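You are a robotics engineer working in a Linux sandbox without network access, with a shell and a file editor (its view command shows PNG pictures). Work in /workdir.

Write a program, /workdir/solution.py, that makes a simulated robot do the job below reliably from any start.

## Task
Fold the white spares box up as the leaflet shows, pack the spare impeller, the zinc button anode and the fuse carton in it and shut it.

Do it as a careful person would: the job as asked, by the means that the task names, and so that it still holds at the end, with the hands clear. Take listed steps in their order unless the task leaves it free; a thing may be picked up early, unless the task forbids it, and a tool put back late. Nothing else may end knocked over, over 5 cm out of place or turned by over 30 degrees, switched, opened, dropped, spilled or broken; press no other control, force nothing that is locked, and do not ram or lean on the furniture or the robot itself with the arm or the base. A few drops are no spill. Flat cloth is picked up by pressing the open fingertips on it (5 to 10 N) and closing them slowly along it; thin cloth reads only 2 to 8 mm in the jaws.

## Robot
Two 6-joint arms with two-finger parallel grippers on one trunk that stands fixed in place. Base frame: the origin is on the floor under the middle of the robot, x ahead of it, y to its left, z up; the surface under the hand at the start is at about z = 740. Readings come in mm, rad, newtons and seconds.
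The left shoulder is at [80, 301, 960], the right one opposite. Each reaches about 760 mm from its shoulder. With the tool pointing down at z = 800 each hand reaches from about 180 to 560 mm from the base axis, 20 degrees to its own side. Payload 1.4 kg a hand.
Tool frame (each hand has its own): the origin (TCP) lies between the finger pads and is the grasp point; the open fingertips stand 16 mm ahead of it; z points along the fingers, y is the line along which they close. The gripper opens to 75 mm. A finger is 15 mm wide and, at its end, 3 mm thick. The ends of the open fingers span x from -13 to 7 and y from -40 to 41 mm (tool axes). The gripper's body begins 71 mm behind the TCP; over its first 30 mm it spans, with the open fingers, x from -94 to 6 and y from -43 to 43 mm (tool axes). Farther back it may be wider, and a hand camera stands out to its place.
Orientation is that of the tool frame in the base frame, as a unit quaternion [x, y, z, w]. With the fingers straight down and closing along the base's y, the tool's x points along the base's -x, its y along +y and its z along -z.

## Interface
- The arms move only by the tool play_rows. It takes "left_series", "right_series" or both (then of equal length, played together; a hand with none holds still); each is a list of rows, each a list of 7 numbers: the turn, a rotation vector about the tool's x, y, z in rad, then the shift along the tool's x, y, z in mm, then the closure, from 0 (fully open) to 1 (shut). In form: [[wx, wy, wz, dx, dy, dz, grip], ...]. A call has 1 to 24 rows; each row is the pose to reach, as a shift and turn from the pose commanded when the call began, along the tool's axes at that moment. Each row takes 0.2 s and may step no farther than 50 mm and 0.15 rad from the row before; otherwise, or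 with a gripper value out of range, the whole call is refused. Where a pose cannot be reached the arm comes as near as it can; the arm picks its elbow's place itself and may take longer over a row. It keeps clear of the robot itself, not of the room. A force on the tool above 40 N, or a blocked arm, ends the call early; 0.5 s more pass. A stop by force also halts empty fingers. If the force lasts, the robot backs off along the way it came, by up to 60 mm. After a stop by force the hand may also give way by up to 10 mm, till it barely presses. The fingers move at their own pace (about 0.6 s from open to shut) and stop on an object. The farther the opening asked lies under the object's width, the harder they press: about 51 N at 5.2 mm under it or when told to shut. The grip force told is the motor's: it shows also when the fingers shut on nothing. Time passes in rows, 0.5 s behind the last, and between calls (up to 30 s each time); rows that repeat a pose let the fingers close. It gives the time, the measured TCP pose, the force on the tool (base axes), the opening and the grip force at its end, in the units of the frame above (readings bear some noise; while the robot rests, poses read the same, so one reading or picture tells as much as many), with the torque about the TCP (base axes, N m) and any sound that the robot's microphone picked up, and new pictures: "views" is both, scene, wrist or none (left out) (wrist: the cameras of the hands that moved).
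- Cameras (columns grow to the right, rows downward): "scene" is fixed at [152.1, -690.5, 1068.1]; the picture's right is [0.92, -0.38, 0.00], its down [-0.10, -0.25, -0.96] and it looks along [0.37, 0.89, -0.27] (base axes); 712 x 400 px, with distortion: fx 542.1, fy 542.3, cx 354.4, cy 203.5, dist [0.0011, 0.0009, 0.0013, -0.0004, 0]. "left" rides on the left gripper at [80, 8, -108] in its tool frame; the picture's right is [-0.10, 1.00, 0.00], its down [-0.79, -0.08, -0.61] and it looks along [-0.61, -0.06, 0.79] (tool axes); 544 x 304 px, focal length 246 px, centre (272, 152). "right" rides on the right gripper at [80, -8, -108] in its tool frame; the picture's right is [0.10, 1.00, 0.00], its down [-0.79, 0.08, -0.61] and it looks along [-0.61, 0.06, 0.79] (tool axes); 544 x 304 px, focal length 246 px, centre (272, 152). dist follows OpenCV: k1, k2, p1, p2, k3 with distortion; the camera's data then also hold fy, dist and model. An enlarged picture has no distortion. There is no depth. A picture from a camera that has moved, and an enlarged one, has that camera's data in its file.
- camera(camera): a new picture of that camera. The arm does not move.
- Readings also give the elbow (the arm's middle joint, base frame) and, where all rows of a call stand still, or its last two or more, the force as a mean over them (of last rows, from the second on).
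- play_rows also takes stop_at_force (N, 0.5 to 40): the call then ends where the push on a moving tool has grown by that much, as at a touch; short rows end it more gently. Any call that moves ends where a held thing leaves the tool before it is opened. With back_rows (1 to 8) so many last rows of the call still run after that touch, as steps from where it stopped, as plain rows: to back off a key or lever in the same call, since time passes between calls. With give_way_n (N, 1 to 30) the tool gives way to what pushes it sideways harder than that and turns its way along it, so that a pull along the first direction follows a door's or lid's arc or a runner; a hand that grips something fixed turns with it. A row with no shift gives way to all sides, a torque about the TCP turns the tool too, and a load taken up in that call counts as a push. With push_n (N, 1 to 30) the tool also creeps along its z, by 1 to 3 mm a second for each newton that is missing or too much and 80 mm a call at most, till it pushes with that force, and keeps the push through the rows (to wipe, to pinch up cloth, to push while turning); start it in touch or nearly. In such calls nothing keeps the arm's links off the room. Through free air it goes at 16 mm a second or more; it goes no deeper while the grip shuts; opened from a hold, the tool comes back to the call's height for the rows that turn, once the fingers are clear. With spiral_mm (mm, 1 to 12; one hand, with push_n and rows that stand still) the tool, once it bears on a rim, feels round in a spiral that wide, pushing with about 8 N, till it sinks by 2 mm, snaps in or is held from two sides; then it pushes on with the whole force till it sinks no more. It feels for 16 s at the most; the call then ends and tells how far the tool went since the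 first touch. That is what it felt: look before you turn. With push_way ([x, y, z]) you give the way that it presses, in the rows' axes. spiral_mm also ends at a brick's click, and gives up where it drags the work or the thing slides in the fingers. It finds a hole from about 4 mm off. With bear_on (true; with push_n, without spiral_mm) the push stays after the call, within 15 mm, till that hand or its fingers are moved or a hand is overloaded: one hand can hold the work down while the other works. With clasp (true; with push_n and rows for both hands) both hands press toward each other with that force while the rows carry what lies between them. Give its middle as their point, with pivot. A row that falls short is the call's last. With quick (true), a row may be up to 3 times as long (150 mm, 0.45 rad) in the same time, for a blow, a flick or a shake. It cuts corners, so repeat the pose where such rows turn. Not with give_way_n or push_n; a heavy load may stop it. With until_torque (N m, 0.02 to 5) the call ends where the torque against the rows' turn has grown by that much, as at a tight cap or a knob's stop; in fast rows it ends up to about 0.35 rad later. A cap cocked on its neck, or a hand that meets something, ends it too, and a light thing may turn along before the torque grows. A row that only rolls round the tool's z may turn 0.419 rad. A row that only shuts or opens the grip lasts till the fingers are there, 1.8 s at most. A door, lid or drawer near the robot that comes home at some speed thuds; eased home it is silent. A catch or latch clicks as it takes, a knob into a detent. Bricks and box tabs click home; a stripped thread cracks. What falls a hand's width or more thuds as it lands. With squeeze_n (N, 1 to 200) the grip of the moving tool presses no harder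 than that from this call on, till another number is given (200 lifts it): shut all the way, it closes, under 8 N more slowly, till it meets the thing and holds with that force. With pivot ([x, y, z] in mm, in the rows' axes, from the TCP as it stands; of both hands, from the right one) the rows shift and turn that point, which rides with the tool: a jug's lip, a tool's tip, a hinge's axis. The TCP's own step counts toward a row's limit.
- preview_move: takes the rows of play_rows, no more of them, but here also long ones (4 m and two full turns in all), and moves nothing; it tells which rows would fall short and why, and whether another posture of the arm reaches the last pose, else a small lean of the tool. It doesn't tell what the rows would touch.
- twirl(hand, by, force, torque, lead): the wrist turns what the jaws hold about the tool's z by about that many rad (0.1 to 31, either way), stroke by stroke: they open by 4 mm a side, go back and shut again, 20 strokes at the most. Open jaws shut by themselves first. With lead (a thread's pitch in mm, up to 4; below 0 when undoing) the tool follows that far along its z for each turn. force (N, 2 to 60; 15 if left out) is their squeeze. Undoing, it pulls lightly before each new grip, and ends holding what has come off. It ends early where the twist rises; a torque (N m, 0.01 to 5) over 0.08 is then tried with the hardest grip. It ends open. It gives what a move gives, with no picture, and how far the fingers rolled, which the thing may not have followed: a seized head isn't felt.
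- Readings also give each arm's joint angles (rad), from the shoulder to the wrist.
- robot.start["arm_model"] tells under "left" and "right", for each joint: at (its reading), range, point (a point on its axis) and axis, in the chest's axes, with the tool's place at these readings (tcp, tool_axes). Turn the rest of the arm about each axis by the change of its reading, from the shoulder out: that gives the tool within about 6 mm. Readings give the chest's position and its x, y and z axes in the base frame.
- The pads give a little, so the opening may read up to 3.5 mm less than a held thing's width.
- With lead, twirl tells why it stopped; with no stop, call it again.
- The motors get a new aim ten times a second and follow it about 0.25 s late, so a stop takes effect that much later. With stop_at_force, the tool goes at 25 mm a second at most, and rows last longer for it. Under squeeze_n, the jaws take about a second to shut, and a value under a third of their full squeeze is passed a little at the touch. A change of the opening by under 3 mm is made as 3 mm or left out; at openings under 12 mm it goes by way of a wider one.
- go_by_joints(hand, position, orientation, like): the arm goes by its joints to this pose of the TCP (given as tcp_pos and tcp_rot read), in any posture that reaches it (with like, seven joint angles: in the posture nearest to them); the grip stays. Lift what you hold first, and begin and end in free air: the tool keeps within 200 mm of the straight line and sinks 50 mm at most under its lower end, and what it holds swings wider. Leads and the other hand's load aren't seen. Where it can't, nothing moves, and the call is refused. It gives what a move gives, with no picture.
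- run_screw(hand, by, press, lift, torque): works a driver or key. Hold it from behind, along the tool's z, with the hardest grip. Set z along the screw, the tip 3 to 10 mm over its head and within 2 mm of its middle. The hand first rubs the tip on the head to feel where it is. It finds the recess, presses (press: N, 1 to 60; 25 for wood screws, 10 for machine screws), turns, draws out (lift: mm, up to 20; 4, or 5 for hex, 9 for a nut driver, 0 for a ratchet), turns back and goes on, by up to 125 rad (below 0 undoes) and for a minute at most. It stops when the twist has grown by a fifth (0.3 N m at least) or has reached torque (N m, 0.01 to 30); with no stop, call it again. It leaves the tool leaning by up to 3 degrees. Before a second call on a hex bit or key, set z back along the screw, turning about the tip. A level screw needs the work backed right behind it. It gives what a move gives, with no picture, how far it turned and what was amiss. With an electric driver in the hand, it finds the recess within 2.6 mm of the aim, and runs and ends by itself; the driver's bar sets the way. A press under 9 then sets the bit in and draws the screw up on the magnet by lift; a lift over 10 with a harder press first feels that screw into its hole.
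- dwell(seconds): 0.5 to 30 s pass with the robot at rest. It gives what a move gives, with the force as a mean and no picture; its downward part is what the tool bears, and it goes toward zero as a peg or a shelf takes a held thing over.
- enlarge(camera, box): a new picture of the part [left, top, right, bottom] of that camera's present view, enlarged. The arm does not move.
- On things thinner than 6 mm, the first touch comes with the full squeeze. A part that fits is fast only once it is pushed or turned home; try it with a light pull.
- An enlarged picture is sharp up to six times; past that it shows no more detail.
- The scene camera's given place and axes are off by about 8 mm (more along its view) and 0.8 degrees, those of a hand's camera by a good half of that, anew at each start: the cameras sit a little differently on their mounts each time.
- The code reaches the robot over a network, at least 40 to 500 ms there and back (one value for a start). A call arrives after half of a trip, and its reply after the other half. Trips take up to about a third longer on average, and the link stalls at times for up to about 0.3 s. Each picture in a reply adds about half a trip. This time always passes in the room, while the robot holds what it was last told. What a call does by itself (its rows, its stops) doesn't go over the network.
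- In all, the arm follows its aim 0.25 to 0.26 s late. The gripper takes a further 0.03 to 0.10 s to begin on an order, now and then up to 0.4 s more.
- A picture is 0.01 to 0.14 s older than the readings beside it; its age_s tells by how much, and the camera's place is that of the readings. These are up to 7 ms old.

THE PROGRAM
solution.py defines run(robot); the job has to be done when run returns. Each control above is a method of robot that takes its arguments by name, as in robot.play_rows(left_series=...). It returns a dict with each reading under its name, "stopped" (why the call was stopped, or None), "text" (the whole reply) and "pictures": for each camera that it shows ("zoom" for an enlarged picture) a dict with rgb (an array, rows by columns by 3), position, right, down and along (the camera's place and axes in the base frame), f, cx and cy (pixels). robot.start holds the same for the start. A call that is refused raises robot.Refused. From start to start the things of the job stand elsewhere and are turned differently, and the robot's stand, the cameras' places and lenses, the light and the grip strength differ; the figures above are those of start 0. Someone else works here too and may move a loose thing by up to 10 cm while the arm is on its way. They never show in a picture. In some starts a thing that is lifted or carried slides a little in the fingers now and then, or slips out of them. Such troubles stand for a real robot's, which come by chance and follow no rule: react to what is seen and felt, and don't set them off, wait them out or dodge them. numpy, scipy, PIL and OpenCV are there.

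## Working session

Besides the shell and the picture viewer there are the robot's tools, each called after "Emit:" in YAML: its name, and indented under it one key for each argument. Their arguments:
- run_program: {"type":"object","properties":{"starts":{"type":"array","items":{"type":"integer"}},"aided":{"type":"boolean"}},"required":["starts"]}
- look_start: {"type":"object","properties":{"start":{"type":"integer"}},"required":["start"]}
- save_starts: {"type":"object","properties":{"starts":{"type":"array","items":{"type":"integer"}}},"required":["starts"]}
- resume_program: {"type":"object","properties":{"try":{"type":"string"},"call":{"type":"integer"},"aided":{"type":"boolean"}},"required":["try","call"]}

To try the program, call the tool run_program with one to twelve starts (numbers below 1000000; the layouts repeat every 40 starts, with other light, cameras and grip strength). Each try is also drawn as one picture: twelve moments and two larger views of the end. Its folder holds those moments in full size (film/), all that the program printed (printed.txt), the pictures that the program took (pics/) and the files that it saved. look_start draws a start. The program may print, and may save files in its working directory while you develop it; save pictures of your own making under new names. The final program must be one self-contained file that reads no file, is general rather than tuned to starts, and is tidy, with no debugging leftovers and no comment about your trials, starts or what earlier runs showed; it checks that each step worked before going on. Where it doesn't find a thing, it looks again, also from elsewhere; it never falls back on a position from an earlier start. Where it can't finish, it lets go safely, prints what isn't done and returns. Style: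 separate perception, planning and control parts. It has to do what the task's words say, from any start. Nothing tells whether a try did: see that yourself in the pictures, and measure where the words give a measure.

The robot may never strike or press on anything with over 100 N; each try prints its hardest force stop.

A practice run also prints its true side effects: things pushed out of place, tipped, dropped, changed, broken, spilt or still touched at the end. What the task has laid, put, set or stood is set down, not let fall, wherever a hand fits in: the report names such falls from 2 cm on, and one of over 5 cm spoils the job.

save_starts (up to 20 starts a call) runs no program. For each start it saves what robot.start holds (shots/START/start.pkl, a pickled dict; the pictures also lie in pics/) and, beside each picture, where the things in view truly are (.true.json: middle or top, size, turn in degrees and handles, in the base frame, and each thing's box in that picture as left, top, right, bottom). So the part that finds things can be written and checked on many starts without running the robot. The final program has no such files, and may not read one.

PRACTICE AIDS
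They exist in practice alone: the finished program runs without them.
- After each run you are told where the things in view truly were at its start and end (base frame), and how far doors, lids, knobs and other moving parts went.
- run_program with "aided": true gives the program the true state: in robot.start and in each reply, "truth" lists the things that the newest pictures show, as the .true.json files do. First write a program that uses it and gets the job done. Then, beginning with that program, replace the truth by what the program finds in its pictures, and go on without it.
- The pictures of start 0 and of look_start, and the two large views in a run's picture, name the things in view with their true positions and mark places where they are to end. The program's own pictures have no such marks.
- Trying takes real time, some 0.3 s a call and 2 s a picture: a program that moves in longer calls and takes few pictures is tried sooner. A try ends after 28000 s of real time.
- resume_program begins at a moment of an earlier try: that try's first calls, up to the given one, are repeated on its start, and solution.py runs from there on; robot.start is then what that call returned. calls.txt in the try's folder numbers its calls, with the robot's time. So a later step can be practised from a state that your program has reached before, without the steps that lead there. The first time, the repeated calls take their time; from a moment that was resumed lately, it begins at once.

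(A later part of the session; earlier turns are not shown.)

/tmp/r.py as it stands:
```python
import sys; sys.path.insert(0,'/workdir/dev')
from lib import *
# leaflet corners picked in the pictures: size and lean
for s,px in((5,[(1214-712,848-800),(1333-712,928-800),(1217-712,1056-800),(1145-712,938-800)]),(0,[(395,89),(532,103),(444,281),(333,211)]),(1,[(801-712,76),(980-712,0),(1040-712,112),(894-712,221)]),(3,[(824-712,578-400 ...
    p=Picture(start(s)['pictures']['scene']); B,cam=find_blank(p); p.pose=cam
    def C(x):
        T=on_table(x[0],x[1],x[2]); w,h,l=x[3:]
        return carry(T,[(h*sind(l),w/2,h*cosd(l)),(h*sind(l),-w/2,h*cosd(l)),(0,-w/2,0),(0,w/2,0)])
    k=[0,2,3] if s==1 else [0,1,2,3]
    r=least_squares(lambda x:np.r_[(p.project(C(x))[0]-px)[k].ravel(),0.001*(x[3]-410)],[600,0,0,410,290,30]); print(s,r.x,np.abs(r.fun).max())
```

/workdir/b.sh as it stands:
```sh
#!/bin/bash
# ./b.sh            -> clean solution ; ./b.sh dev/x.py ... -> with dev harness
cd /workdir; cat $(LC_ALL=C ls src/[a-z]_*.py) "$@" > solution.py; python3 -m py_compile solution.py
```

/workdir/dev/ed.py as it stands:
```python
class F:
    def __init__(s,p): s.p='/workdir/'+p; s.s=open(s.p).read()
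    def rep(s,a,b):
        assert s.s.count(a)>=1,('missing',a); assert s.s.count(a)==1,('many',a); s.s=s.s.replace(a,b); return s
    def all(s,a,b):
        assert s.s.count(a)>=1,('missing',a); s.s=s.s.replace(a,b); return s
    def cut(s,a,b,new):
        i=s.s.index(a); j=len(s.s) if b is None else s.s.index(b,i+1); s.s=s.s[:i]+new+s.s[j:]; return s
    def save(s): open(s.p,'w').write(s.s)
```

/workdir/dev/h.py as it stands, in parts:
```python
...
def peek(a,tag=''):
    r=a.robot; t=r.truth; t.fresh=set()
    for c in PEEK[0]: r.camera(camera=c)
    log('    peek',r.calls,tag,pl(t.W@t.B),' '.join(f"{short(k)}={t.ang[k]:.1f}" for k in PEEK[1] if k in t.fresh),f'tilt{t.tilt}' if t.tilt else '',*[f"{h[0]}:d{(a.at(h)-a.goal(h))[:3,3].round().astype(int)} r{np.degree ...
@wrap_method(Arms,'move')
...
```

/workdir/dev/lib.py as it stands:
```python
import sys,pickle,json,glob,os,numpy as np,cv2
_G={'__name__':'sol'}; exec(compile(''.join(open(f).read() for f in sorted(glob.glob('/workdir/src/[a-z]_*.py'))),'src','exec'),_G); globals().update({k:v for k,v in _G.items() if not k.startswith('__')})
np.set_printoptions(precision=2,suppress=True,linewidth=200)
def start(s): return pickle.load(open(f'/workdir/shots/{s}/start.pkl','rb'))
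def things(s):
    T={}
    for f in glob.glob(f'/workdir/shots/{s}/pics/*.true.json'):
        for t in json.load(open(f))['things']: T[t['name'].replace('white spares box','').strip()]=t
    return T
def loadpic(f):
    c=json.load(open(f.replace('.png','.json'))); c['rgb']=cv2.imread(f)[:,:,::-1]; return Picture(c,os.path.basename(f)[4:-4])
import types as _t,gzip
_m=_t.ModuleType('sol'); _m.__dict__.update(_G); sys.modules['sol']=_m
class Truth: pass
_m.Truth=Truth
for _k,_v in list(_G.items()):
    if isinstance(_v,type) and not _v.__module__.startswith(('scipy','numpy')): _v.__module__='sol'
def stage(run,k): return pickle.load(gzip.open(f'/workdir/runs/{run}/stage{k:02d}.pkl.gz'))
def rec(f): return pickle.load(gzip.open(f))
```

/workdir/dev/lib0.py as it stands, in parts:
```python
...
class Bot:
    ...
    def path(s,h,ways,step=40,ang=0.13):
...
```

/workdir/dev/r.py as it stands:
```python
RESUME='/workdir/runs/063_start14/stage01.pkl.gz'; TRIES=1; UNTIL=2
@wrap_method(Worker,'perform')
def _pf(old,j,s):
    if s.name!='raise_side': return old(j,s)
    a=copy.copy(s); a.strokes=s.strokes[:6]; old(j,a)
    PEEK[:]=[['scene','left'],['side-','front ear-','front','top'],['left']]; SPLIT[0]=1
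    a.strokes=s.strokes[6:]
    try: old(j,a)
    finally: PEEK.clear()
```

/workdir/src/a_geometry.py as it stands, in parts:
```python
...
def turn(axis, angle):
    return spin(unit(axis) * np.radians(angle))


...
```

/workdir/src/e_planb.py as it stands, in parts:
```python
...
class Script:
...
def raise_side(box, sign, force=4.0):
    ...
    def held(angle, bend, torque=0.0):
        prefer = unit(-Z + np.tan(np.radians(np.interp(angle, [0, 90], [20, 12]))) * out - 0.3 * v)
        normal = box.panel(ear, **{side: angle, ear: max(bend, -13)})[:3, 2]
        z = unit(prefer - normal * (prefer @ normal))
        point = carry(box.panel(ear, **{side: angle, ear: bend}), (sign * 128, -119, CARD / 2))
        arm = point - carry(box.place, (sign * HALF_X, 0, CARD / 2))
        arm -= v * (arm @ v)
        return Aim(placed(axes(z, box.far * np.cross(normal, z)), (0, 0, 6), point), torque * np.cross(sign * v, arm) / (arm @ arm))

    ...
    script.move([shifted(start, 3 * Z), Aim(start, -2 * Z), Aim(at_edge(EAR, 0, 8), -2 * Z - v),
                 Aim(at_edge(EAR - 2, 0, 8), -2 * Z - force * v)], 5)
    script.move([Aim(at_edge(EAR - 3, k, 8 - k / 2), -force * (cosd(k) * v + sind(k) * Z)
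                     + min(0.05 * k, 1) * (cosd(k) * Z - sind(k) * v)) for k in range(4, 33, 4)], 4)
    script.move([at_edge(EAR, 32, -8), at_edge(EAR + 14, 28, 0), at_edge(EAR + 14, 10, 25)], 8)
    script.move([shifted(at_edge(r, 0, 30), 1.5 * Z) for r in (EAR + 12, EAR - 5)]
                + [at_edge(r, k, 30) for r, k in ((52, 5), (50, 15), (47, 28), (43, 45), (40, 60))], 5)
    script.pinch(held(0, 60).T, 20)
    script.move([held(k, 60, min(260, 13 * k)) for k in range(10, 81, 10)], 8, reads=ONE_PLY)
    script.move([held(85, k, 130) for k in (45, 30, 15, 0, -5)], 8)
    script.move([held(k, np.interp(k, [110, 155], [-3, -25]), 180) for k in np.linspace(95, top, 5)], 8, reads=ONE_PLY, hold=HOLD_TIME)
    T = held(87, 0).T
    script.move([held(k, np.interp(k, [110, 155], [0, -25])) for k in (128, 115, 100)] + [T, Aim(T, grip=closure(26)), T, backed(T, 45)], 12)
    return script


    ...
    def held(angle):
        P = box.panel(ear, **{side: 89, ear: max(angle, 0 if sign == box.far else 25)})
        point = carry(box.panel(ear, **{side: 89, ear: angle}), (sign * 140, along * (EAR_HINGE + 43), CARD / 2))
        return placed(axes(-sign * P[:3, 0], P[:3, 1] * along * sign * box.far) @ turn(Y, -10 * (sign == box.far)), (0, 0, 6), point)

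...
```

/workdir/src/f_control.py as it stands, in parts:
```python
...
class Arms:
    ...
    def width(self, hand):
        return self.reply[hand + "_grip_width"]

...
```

Emit:
resume_program:
  try: "063_start14"
  call: 139
  aided: true

```text
start 14: the program ran to its end; ended at 413 s after 113 calls; force stops 0; side effects: spares box is still touched; picture: runs/064_start14/film.png
truly, at the start (base frame, mm): white spares box middle [296.0, 214.0, 741.0], turned 172.0 degrees; spare impeller middle [250.0, 466.0, 751.0], turned -64.0 degrees; white spares box inside top [296.0, 213.0, 743.0], turned 172.0 degrees; zinc button anode middle [430.0, 540.0, 750.0], turned 163.0 degrees; fuse carton middle [349.0, -258.0, 750.0], turned -70.0 degrees; white spares box lid middle [267.0, 15.0, 741.0], turned to 0.0 degrees (shut 90.0, open 0.0); white spares box inner wall middle [320.0, 375.0, 741.0], turned to -0.0 degrees (shut 90.0, open 0.0); white spares box wall top middle [316.0, 346.0, 741.0], turned to -0.0 degrees (shut 90.0, open 0.0); white spares box front wall middle [311.0, 317.0, 741.0], turned to -0.0 degrees (shut 90.0, open 0.0); white spares box back wall middle [281.0, 112.0, 741.0], turned to -0.0 degrees (shut 90.0, open 0.0); white spares box lid flap middle [253.0, -77.0, 741.0], turned to 0.0 degrees (shut 90.0, open 0.0); white spares box right front ear middle [190.0, 334.0, 741.0], turned to -0.0 degrees (shut 90.0, open 0.0); white spares box left lid wing middle [378.0, -4.0, 741.0], turned to 0.0 degrees (shut 90.0, open 0.0); white spares box right lid wing middle [156.0, 28.0, 741.0], turned to 0.0 degrees (shut 90.0, open 0.0); white spares box left back ear middle [403.0, 95.0, 741.0], turned to 0.0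 degrees (shut 90.0, open 0.0); white spares box right back ear middle [160.0, 131.0, 741.0], turned to 0.0 degrees (shut 90.0, open 0.0)
truly, at the end (base frame, mm): white spares box middle [359.0, 53.0, 741.0], turned 178.0 degrees; spare impeller middle [250.0, 466.0, 751.0], turned -64.0 degrees; white spares box inside top [359.0, 52.0, 743.0], turned 178.0 degrees; zinc button anode middle [430.0, 540.0, 750.0], turned 163.0 degrees; fuse carton middle [503.0, -364.0, 750.0], turned -8.0 degrees; white spares box back wall middle [356.0, -50.0, 741.0], turned to 0.1 degrees (shut 90.0, open 0.0); white spares box left front ear middle [461.0, 153.0, 768.0], turned to 2.7 degrees (shut 90.0, open 0.0); white spares box left side middle [459.0, 50.0, 768.0], turned to 82.0 degrees (shut 90.0, open 0.0); white spares box left back ear middle [456.0, -52.0, 768.0], turned to -1.1 degrees (shut 90.0, open 0.0); white spares box right side middle [236.0, 57.0, 742.0], turned to 0.1 degrees (shut 90.0, open 0.0); white spares box inner wall middle [365.0, 216.0, 742.0], turned to 0.2 degrees (shut 90.0, open 0.0); white spares box wall top middle [364.0, 186.0, 742.0], turned to 0.3 degrees (shut 90.0, open 0.0); white spares box right back ear middle [233.0, -45.0, 742.0], turned to 0.5 degrees (shut 90.0, open 0.0); white spares box front wall middle [363.0, 157.0, 742.0], turned to -0.0 degrees (shut 90.0, open 0.0); white spares box lid middle [352.0, -148.0, 742.0], turned to -0.1 degrees (shut 90.0, open 0.0); box leaflet middle [625.0, 275.0, 873.0], turned -81.0 degrees
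truly, parts that move: white spares box lid turns from 90 (shut) to 0 (open) degrees: 0 at the start, -0.1 to 0.1 on the way, -0.1 at the end; white spares box inner wall turns from 90 (shut) to 0 (open) degrees: -0 at the start, -0 to 0.2 on the way, 0.2 at the end; white spares box wall top turns from 90 (shut) to 0 (open) degrees: -0 at the start, -0 to 1.4 on the way, 0.3 at the end; white spares box front wall turns from 90 (shut) to 0 (open) degrees: -0 at the start, -2.1 to -0 on the way, -0 at the end; white spares box back wall turns from 90 (shut) to 0 (open) degrees: -0 at the start, -0.1 to 0.6 on the way, 0.1 at the end; white spares box lid flap turns from 90 (shut) to 0 (open) degrees: 0 at the start, 0 to 0.1 on the way, 0.1 at the end; white spares box right front ear turns from 90 (shut) to 0 (open) degrees: -0 at the start, -0 to 0.1 on the way, 0.1 at the end; white spares box left lid wing turns from 90 (shut) to 0 (open) degrees: 0 at the start, 0 to 0.2 on the way, 0.2 at the end
```

```bash
cd /workdir; grep 'peek\|TEXT\|look' runs/064_start14/log.txt | sed 's/^ *peek [0-9]* *//' | cut -c1-150
```

```text
  look 147 l1 (357,60,178.6) mis 0.60 d0.8 s-=0 [4s] err(0.2,-1.6,-0.1) s-:0/0
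(357,59,178.6) s-=0.1 fE-=47.2 f=-0.0 top=0.2  l:d[ 1  5 -1] r[0 0 0] f[ 0 -1 -1] w25.8
(357,59,178.6) s-=0.1 fE-=49.8 f=-0.0 top=0.2  l:d[ 0  5 -2] r[0 0 0] f[ 0 -1  0] w14.1
(357,59,178.7) s-=0.0 fE-=59.0 f=0.0 top=0.2  l:d[1 2 0] r[1 0 0] f[ 0 -1 -2] w2.3
(357,59,178.7) s-=0.0 fE-=59.0 f=0.0 top=0.2  l:d[1 2 0] r[1 0 0] f[ 0 -1 -2] w2.3
(357,59,178.7) s-=0.0 fE-=59.0 f=0.0 top=0.2  l:d[1 2 0] r[1 0 0] f[ 0 -1 -2] w2.3
(357,59,178.7) s-=0.0 fE-=59.0 f=0.0 top=0.2  l:d[1 2 0] r[1 0 0] f[ 0 -1 -2] w2.3
(357,59,178.7) s-=5.5 fE-=59.4 f=0.0 top=0.2  l:d[ 2  0 -1] r[ 0  0 -1] f[-3  1  2] w2.7
(357,59,178.7) s-=15.6 fE-=59.8 f=0.0 top=0.2  l:d[-1  0  0] r[ 0  0 -1] f[-5  0  1] w2.7
(357,59,178.7) s-=23.1 fE-=60.0 f=0.0 top=0.2  l:d[0 2 1] r[ 0  0 -2] f[-5  0 -1] w2.9
(357,59,178.8) s-=32.2 fE-=60.0 f=0.0 top=0.2  l:d[0 2 2] r[ 1  0 -2] f[-5 -1 -4] w2.9
(357,59,178.7) s-=38.7 fE-=61.0 f=0.0 top=0.2  l:d[2 2 3] r[ 1 -1 -2] f[-5 -1 -5] w3.2
(357,59,178.8) s-=41.8 fE-=62.5 f=0.0 top=0.2  l:d[6 1 6] r[ 1 -2 -3] f[-5 -1 -8] w4.4
(357,59,178.8) s-=43.8 fE-=64.8 f=0.0 top=0.2  l:d[11  0  9] r[ 0 -3 -4] f[-4 -1 -9] w5.7
(357,59,178.8) s-=46.5 fE-=65.2 f=0.0 top=0.2  l:d[14  0 13] r[ 0 -4 -4] f[ -4  -1 -11] w7.4
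(357,59,178.7) s-=60.2 fE-=44.9 f=0.0 top=0.2  l:d[13  3 12] r[-1 -3 -4] f[ -2  -1 -10] w11.6
(357,59,178.8) s-=81.0 fE-=33.7 f=0.0 top=0.2  l:d[-9  9  5] r[ 1  1 -2] f[-1 -2 -7] w3.0
(357,59,178.8) s-=82.3 fE-=19.8 f=0.0 top=0.2  l:d[-8 12  5] r[ 1  1 -3] f[-3 -2 -6] w2.7
(357,59,178.7) s-=84.4 fE-=6.4 f=0.0 top=0.2  l:d[-7 14  5] r[ 1  1 -3] f[-3 -2 -4] w2.9
(357,59,178.7) s-=85.4 fE-=1.8 f=0.0 top=0.2  l:d[-7 14  5] r[ 1  1 -3] f[-3 -2 -3] w3.0
(357,58,178.7) s-=96.0 fE-=6.2 f=0.0 top=0.2  l:d[-12  14   4] r[ 2  2 -3] f[-4 -2 -4] w3.2
(357,58,178.7) s-=106.9 fE-=6.2 f=-0.4 top=0.3  l:d[-12  15   1] r[ 2  2 -3] f[-2 -2 -6] w3.2
(357,58,178.7) s-=118.7 fE-=5.7 f=-2.0 top=1.4 tilt1 l:d[-13  14  -1] r[ 2  2 -3] f[ 0 -3 -9] w4.0
(357,58,178.8) s-=129.7 fE-=0.4 f=-0.0 top=0.3  l:d[-11  16  -5] r[ 2  3 -3] f[  3  -5 -13] w4.0
(357,58,178.8) s-=137.3 fE-=-2.0 f=-0.0 top=0.3  l:d[-9 15 -8] r[ 2  3 -3] f[ 1 -5 -9] w3.8
(357,58,178.7) s-=127.3 fE-=-9.9 f=0.0 top=0.3  l:d[ 0 12  3] r[ 0  2 -1] f[ 3 -2 -5] w2.7
(357,58,178.6) s-=114.6 fE-=-2.9 f=0.0 top=0.3  l:d[-1 13  3] r[ 0  2 -1] f[ 2 -2 -4] w2.7
(357,58,178.5) s-=99.8 fE-=0.2 f=0.0 top=0.3  l:d[-1 13  4] r[ 0  1 -1] f[ 0 -2 -2] w2.5
(357,58,178.5) s-=87.0 fE-=0.4 f=0.0 top=0.3  l:d[ 0 12  3] r[ 0  2 -1] f[ 0 -2 -1] w2.7
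(357,58,178.5) s-=82.0 fE-=2.7 f=0.0 top=0.3  l:d[-1  7  1] r[ 0  0 -1] f[ 0 -1 -2] w25.5
(357,58,178.5) s-=82.0 fE-=2.7 f=0.0 top=0.3  l:d[-1  7  1] r[ 0  0 -1] f[ 0 -1 -2] w25.5
(357,58,178.5) s-=82.0 fE-=2.7 f=0.0 top=0.3  l:d[ 1  1 -1] r[0 0 0] f[0 0 2] w25.5
  look 252 l1 (357,59,178.6) mis 0.94 d0.9 s-=84 [3s] err(0.1,-0.6,0.1) s-:84/82
```

```bash
cd /workdir; cat > /tmp/e8.py <<'EOF'
import sys; sys.path.insert(0,'dev')
from ed import F
F('src/e_planb.py').rep('held(k, 60, min(260, 13 * k)) for k in range(10, 81, 10)]','held(k, 60, np.interp(k, [0, 20, 50], [0, 260, 380])) for k in range(10, 81, 10)]').rep('torque * np.cross(sign * v, arm) / (arm @ arm))','torque * turn(sign * v, -10) @ np.cross(sign * v, arm) / (arm @ arm))').save()
F('dev/h.py').rep('''w{a.width(h):.1f}" for h in PEEK[2]''','''w{a.width(h):.1f} g{a.reply[h+'_gripper_force']:.0f}" for h in PEEK[2]''').save()
EOF
python3 /tmp/e8.py; ./b.sh dev/h.py dev/r.py
```

```text
(no output)
```

Emit:
resume_program:
  try: "063_start14"
  call: 139
  aided: true

```text
start 14: the program ran to its end; ended at 409 s after 112 calls; force stops 0; side effects: spares box is still touched; picture: runs/065_start14/film.png
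truly, at the start (base frame, mm): white spares box middle [296.0, 214.0, 741.0], turned 172.0 degrees; spare impeller middle [250.0, 466.0, 751.0], turned -64.0 degrees; white spares box inside top [296.0, 213.0, 743.0], turned 172.0 degrees; zinc button anode middle [430.0, 540.0, 750.0], turned 163.0 degrees; fuse carton middle [349.0, -258.0, 750.0], turned -70.0 degrees; white spares box lid middle [267.0, 15.0, 741.0], turned to 0.0 degrees (shut 90.0, open 0.0); white spares box inner wall middle [320.0, 375.0, 741.0], turned to -0.0 degrees (shut 90.0, open 0.0); white spares box wall top middle [316.0, 346.0, 741.0], turned to -0.0 degrees (shut 90.0, open 0.0); white spares box front wall middle [311.0, 317.0, 741.0], turned to -0.0 degrees (shut 90.0, open 0.0); white spares box back wall middle [281.0, 112.0, 741.0], turned to -0.0 degrees (shut 90.0, open 0.0); white spares box lid flap middle [253.0, -77.0, 741.0], turned to 0.0 degrees (shut 90.0, open 0.0); white spares box right front ear middle [190.0, 334.0, 741.0], turned to -0.0 degrees (shut 90.0, open 0.0); white spares box left lid wing middle [378.0, -4.0, 741.0], turned to 0.0 degrees (shut 90.0, open 0.0); white spares box right lid wing middle [156.0, 28.0, 741.0], turned to 0.0 degrees (shut 90.0, open 0.0); white spares box left back ear middle [403.0, 95.0, 741.0], turned to 0.0 degrees (shut 90.0, open 0.0); white spares box right back ear middle [160.0, 131.0, 741.0], turned to 0.0 degrees (shut 90.0, open 0.0)
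truly, at the end (base frame, mm): white spares box middle [358.0, 54.0, 741.0], turned 179.0 degrees; spare impeller middle [250.0, 466.0, 751.0], turned -64.0 degrees; white spares box inside top [358.0, 52.0, 743.0], turned 179.0 degrees; zinc button anode middle [430.0, 540.0, 750.0], turned 163.0 degrees; fuse carton middle [503.0, -364.0, 750.0], turned -8.0 degrees; white spares box back wall middle [356.0, -49.0, 741.0], turned to 0.1 degrees (shut 90.0, open 0.0); white spares box left front ear middle [461.0, 154.0, 768.0], turned to -0.2 degrees (shut 90.0, open 0.0); white spares box left side middle [458.0, 51.0, 768.0], turned to 82.7 degrees (shut 90.0, open 0.0); white spares box left back ear middle [456.0, -51.0, 768.0], turned to -1.1 degrees (shut 90.0, open 0.0); white spares box right side middle [235.0, 57.0, 742.0], turned to 0.1 degrees (shut 90.0, open 0.0); white spares box wall top middle [362.0, 187.0, 742.0], turned to 0.2 degrees (shut 90.0, open 0.0); white spares box inner wall middle [363.0, 216.0, 742.0], turned to -0.0 degrees (shut 90.0, open 0.0); white spares box right back ear middle [233.0, -45.0, 742.0], turned to 0.1 degrees (shut 90.0, open 0.0); white spares box front wall middle [361.0, 157.0, 742.0], turned to -0.0 degrees (shut 90.0, open 0.0); white spares box lid middle [353.0, -147.0, 742.0], turned to -0.1 degrees (shut 90.0, open 0.0); box leaflet middle [625.0, 275.0, 873.0], turned -81.0 degrees
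truly, parts that move: white spares box lid turns from 90 (shut) to 0 (open) degrees: 0 at the start, -0.1 to 0 on the way, -0.1 at the end; white spares box inner wall turns from 90 (shut) to 0 (open) degrees: -0 at the start, -0 to -0 on the way, -0 at the end; white spares box wall top turns from 90 (shut) to 0 (open) degrees: -0 at the start, -0 to 0.3 on the way, 0.2 at the end; white spares box front wall turns from 90 (shut) to 0 (open) degrees: -0 at the start, -0 to -0 on the way, -0 at the end; white spares box back wall turns from 90 (shut) to 0 (open) degrees: -0 at the start, -0 to 0.1 on the way, 0.1 at the end; white spares box lid flap turns from 90 (shut) to 0 (open) degrees: 0 at the start, 0 to 0.1 on the way, 0.1 at the end; white spares box right front ear turns from 90 (shut) to 0 (open) degrees: -0 at the start, -0 to 0.1 on the way, 0.1 at the end; white spares box left lid wing turns from 90 (shut) to 0 (open) degrees: 0 at the start, 0 to 0.2 on the way, 0.2 at the end
```

```bash
cd /workdir; grep 'peek\|TEXT\|look' runs/065_start14/log.txt | sed 's/^ *peek [0-9]* *([^)]*)//; s/f=-\?0.0 top=0.[0-9]//' | cut -c1-150 | sed -n '4,4p;8,28p'
```

```text
 s-=0.0 fE-=59.6   l:d[1 2 0] r[0 0 0] f[ 0 -1 -1] w2.5 g20
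 s-=6.8 fE-=59.9   l:d[ 2  2 -1] r[ 0 -1 -1] f[-3  0  2] w2.7 g20
 s-=15.3 fE-=60.5   l:d[0 0 0] r[ 0  0 -1] f[-5  0  3] w2.7 g20
 s-=23.7 fE-=60.4   l:d[0 1 1] r[ 0  0 -2] f[-6  0  0] w2.7 g21
 s-=35.5 fE-=60.4   l:d[-3  2  2] r[ 0  0 -2] f[-7 -1 -2] w2.7 g20
 s-=46.6 fE-=60.7   l:d[-6  2  2] r[ 0  1 -2] f[-7 -1 -3] w2.7 g20
 s-=57.1 fE-=60.6   l:d[-7  3  2] r[ 0  1 -1] f[-6 -1 -4] w2.7 g21
 s-=67.0 fE-=60.9   l:d[-8  3  3] r[ 1  1 -2] f[-5 -1 -7] w2.9 g22
 s-=79.5 fE-=60.5   l:d[-11   5   0] r[0 2 0] f[-5 -1 -6] w2.7 g21
 s-=81.7 fE-=46.0   l:d[-7  5  1] r[ 1  1 -2] f[-1 -1 -4] w2.7 g20
 s-=83.2 fE-=31.8   l:d[-7  7  0] r[ 1  1 -2] f[-3 -1 -3] w2.7 g21
 s-=83.6 fE-=17.8   l:d[-7  8  0] r[ 1  1 -3] f[-3 -1 -2] w2.7 g20
 s-=84.3 fE-=3.3   l:d[-5  9  0] r[ 1  1 -2] f[-4 -1 -1] w2.7 g20
 s-=84.4 fE-=-1.8   l:d[-4  9  0] r[ 1  0 -2] f[-3 -1 -1] w2.7 g20
 s-=94.8 fE-=0.6   l:d[-6 10  0] r[ 1  1 -2] f[-5 -1  0] w2.7 g21
 s-=106.4 fE-=0.8   l:d[-6 10 -1] r[ 1  2 -2] f[-5 -1 -1] w2.7 g21
 s-=117.9 fE-=-2.6   l:d[-5 10 -3] r[ 1  2 -2] f[-5 -1 -1] w2.9 g22
 s-=129.2 fE-=-8.4   l:d[-3 10 -4] r[ 1  2 -2] f[-3 -2 -4] w2.9 g21
 s-=138.8 fE-=-10.1   l:d[-4 11 -6] r[ 1  2 -2] f[-4 -2 -2] w2.7 g20
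 s-=127.6 fE-=-10.0   l:d[0 8 0] r[ 0  2 -1] f[ 0 -1 -1] w2.7 g20
 s-=114.8 fE-=-3.0   l:d[-2  9  0] r[ 0  2 -1] f[ 0 -1 -2] w2.5 g20
 s-=99.8 fE-=-0.1   l:d[-2  9  1] r[ 0  1 -1] f[ 0 -1  0] w2.5 g20
```

```bash
cd /workdir && wc -l src/*.py && cat b.sh && cat dev/r.py
```

```text
   137 src/a_geometry.py
   170 src/b_arm.py
   165 src/c_box.py
   208 src/d_see.py
   157 src/d_seeb.py
   186 src/d_seec.py
   247 src/e_plan.py
   339 src/e_planb.py
   213 src/e_planc.py
   204 src/f_control.py
   517 src/g_job.py
  2543 total
#!/bin/bash
# ./b.sh            -> clean solution ; ./b.sh dev/x.py ... -> with dev harness
cd /workdir; cat $(LC_ALL=C ls src/[a-z]_*.py) "$@" > solution.py; python3 -m py_compile solution.py
RESUME='/workdir/runs/063_start14/stage01.pkl.gz'; TRIES=1; UNTIL=2
@wrap_method(Worker,'perform')
def _pf(old,j,s):
    if s.name!='raise_side': return old(j,s)
    a=copy.copy(s); a.strokes=s.strokes[:6]; old(j,a)
    PEEK[:]=[['scene','left'],['side-','front ear-','front','top'],['left']]; SPLIT[0]=1
    a.strokes=s.strokes[6:]
    try: old(j,a)
    finally: PEEK.clear()
```

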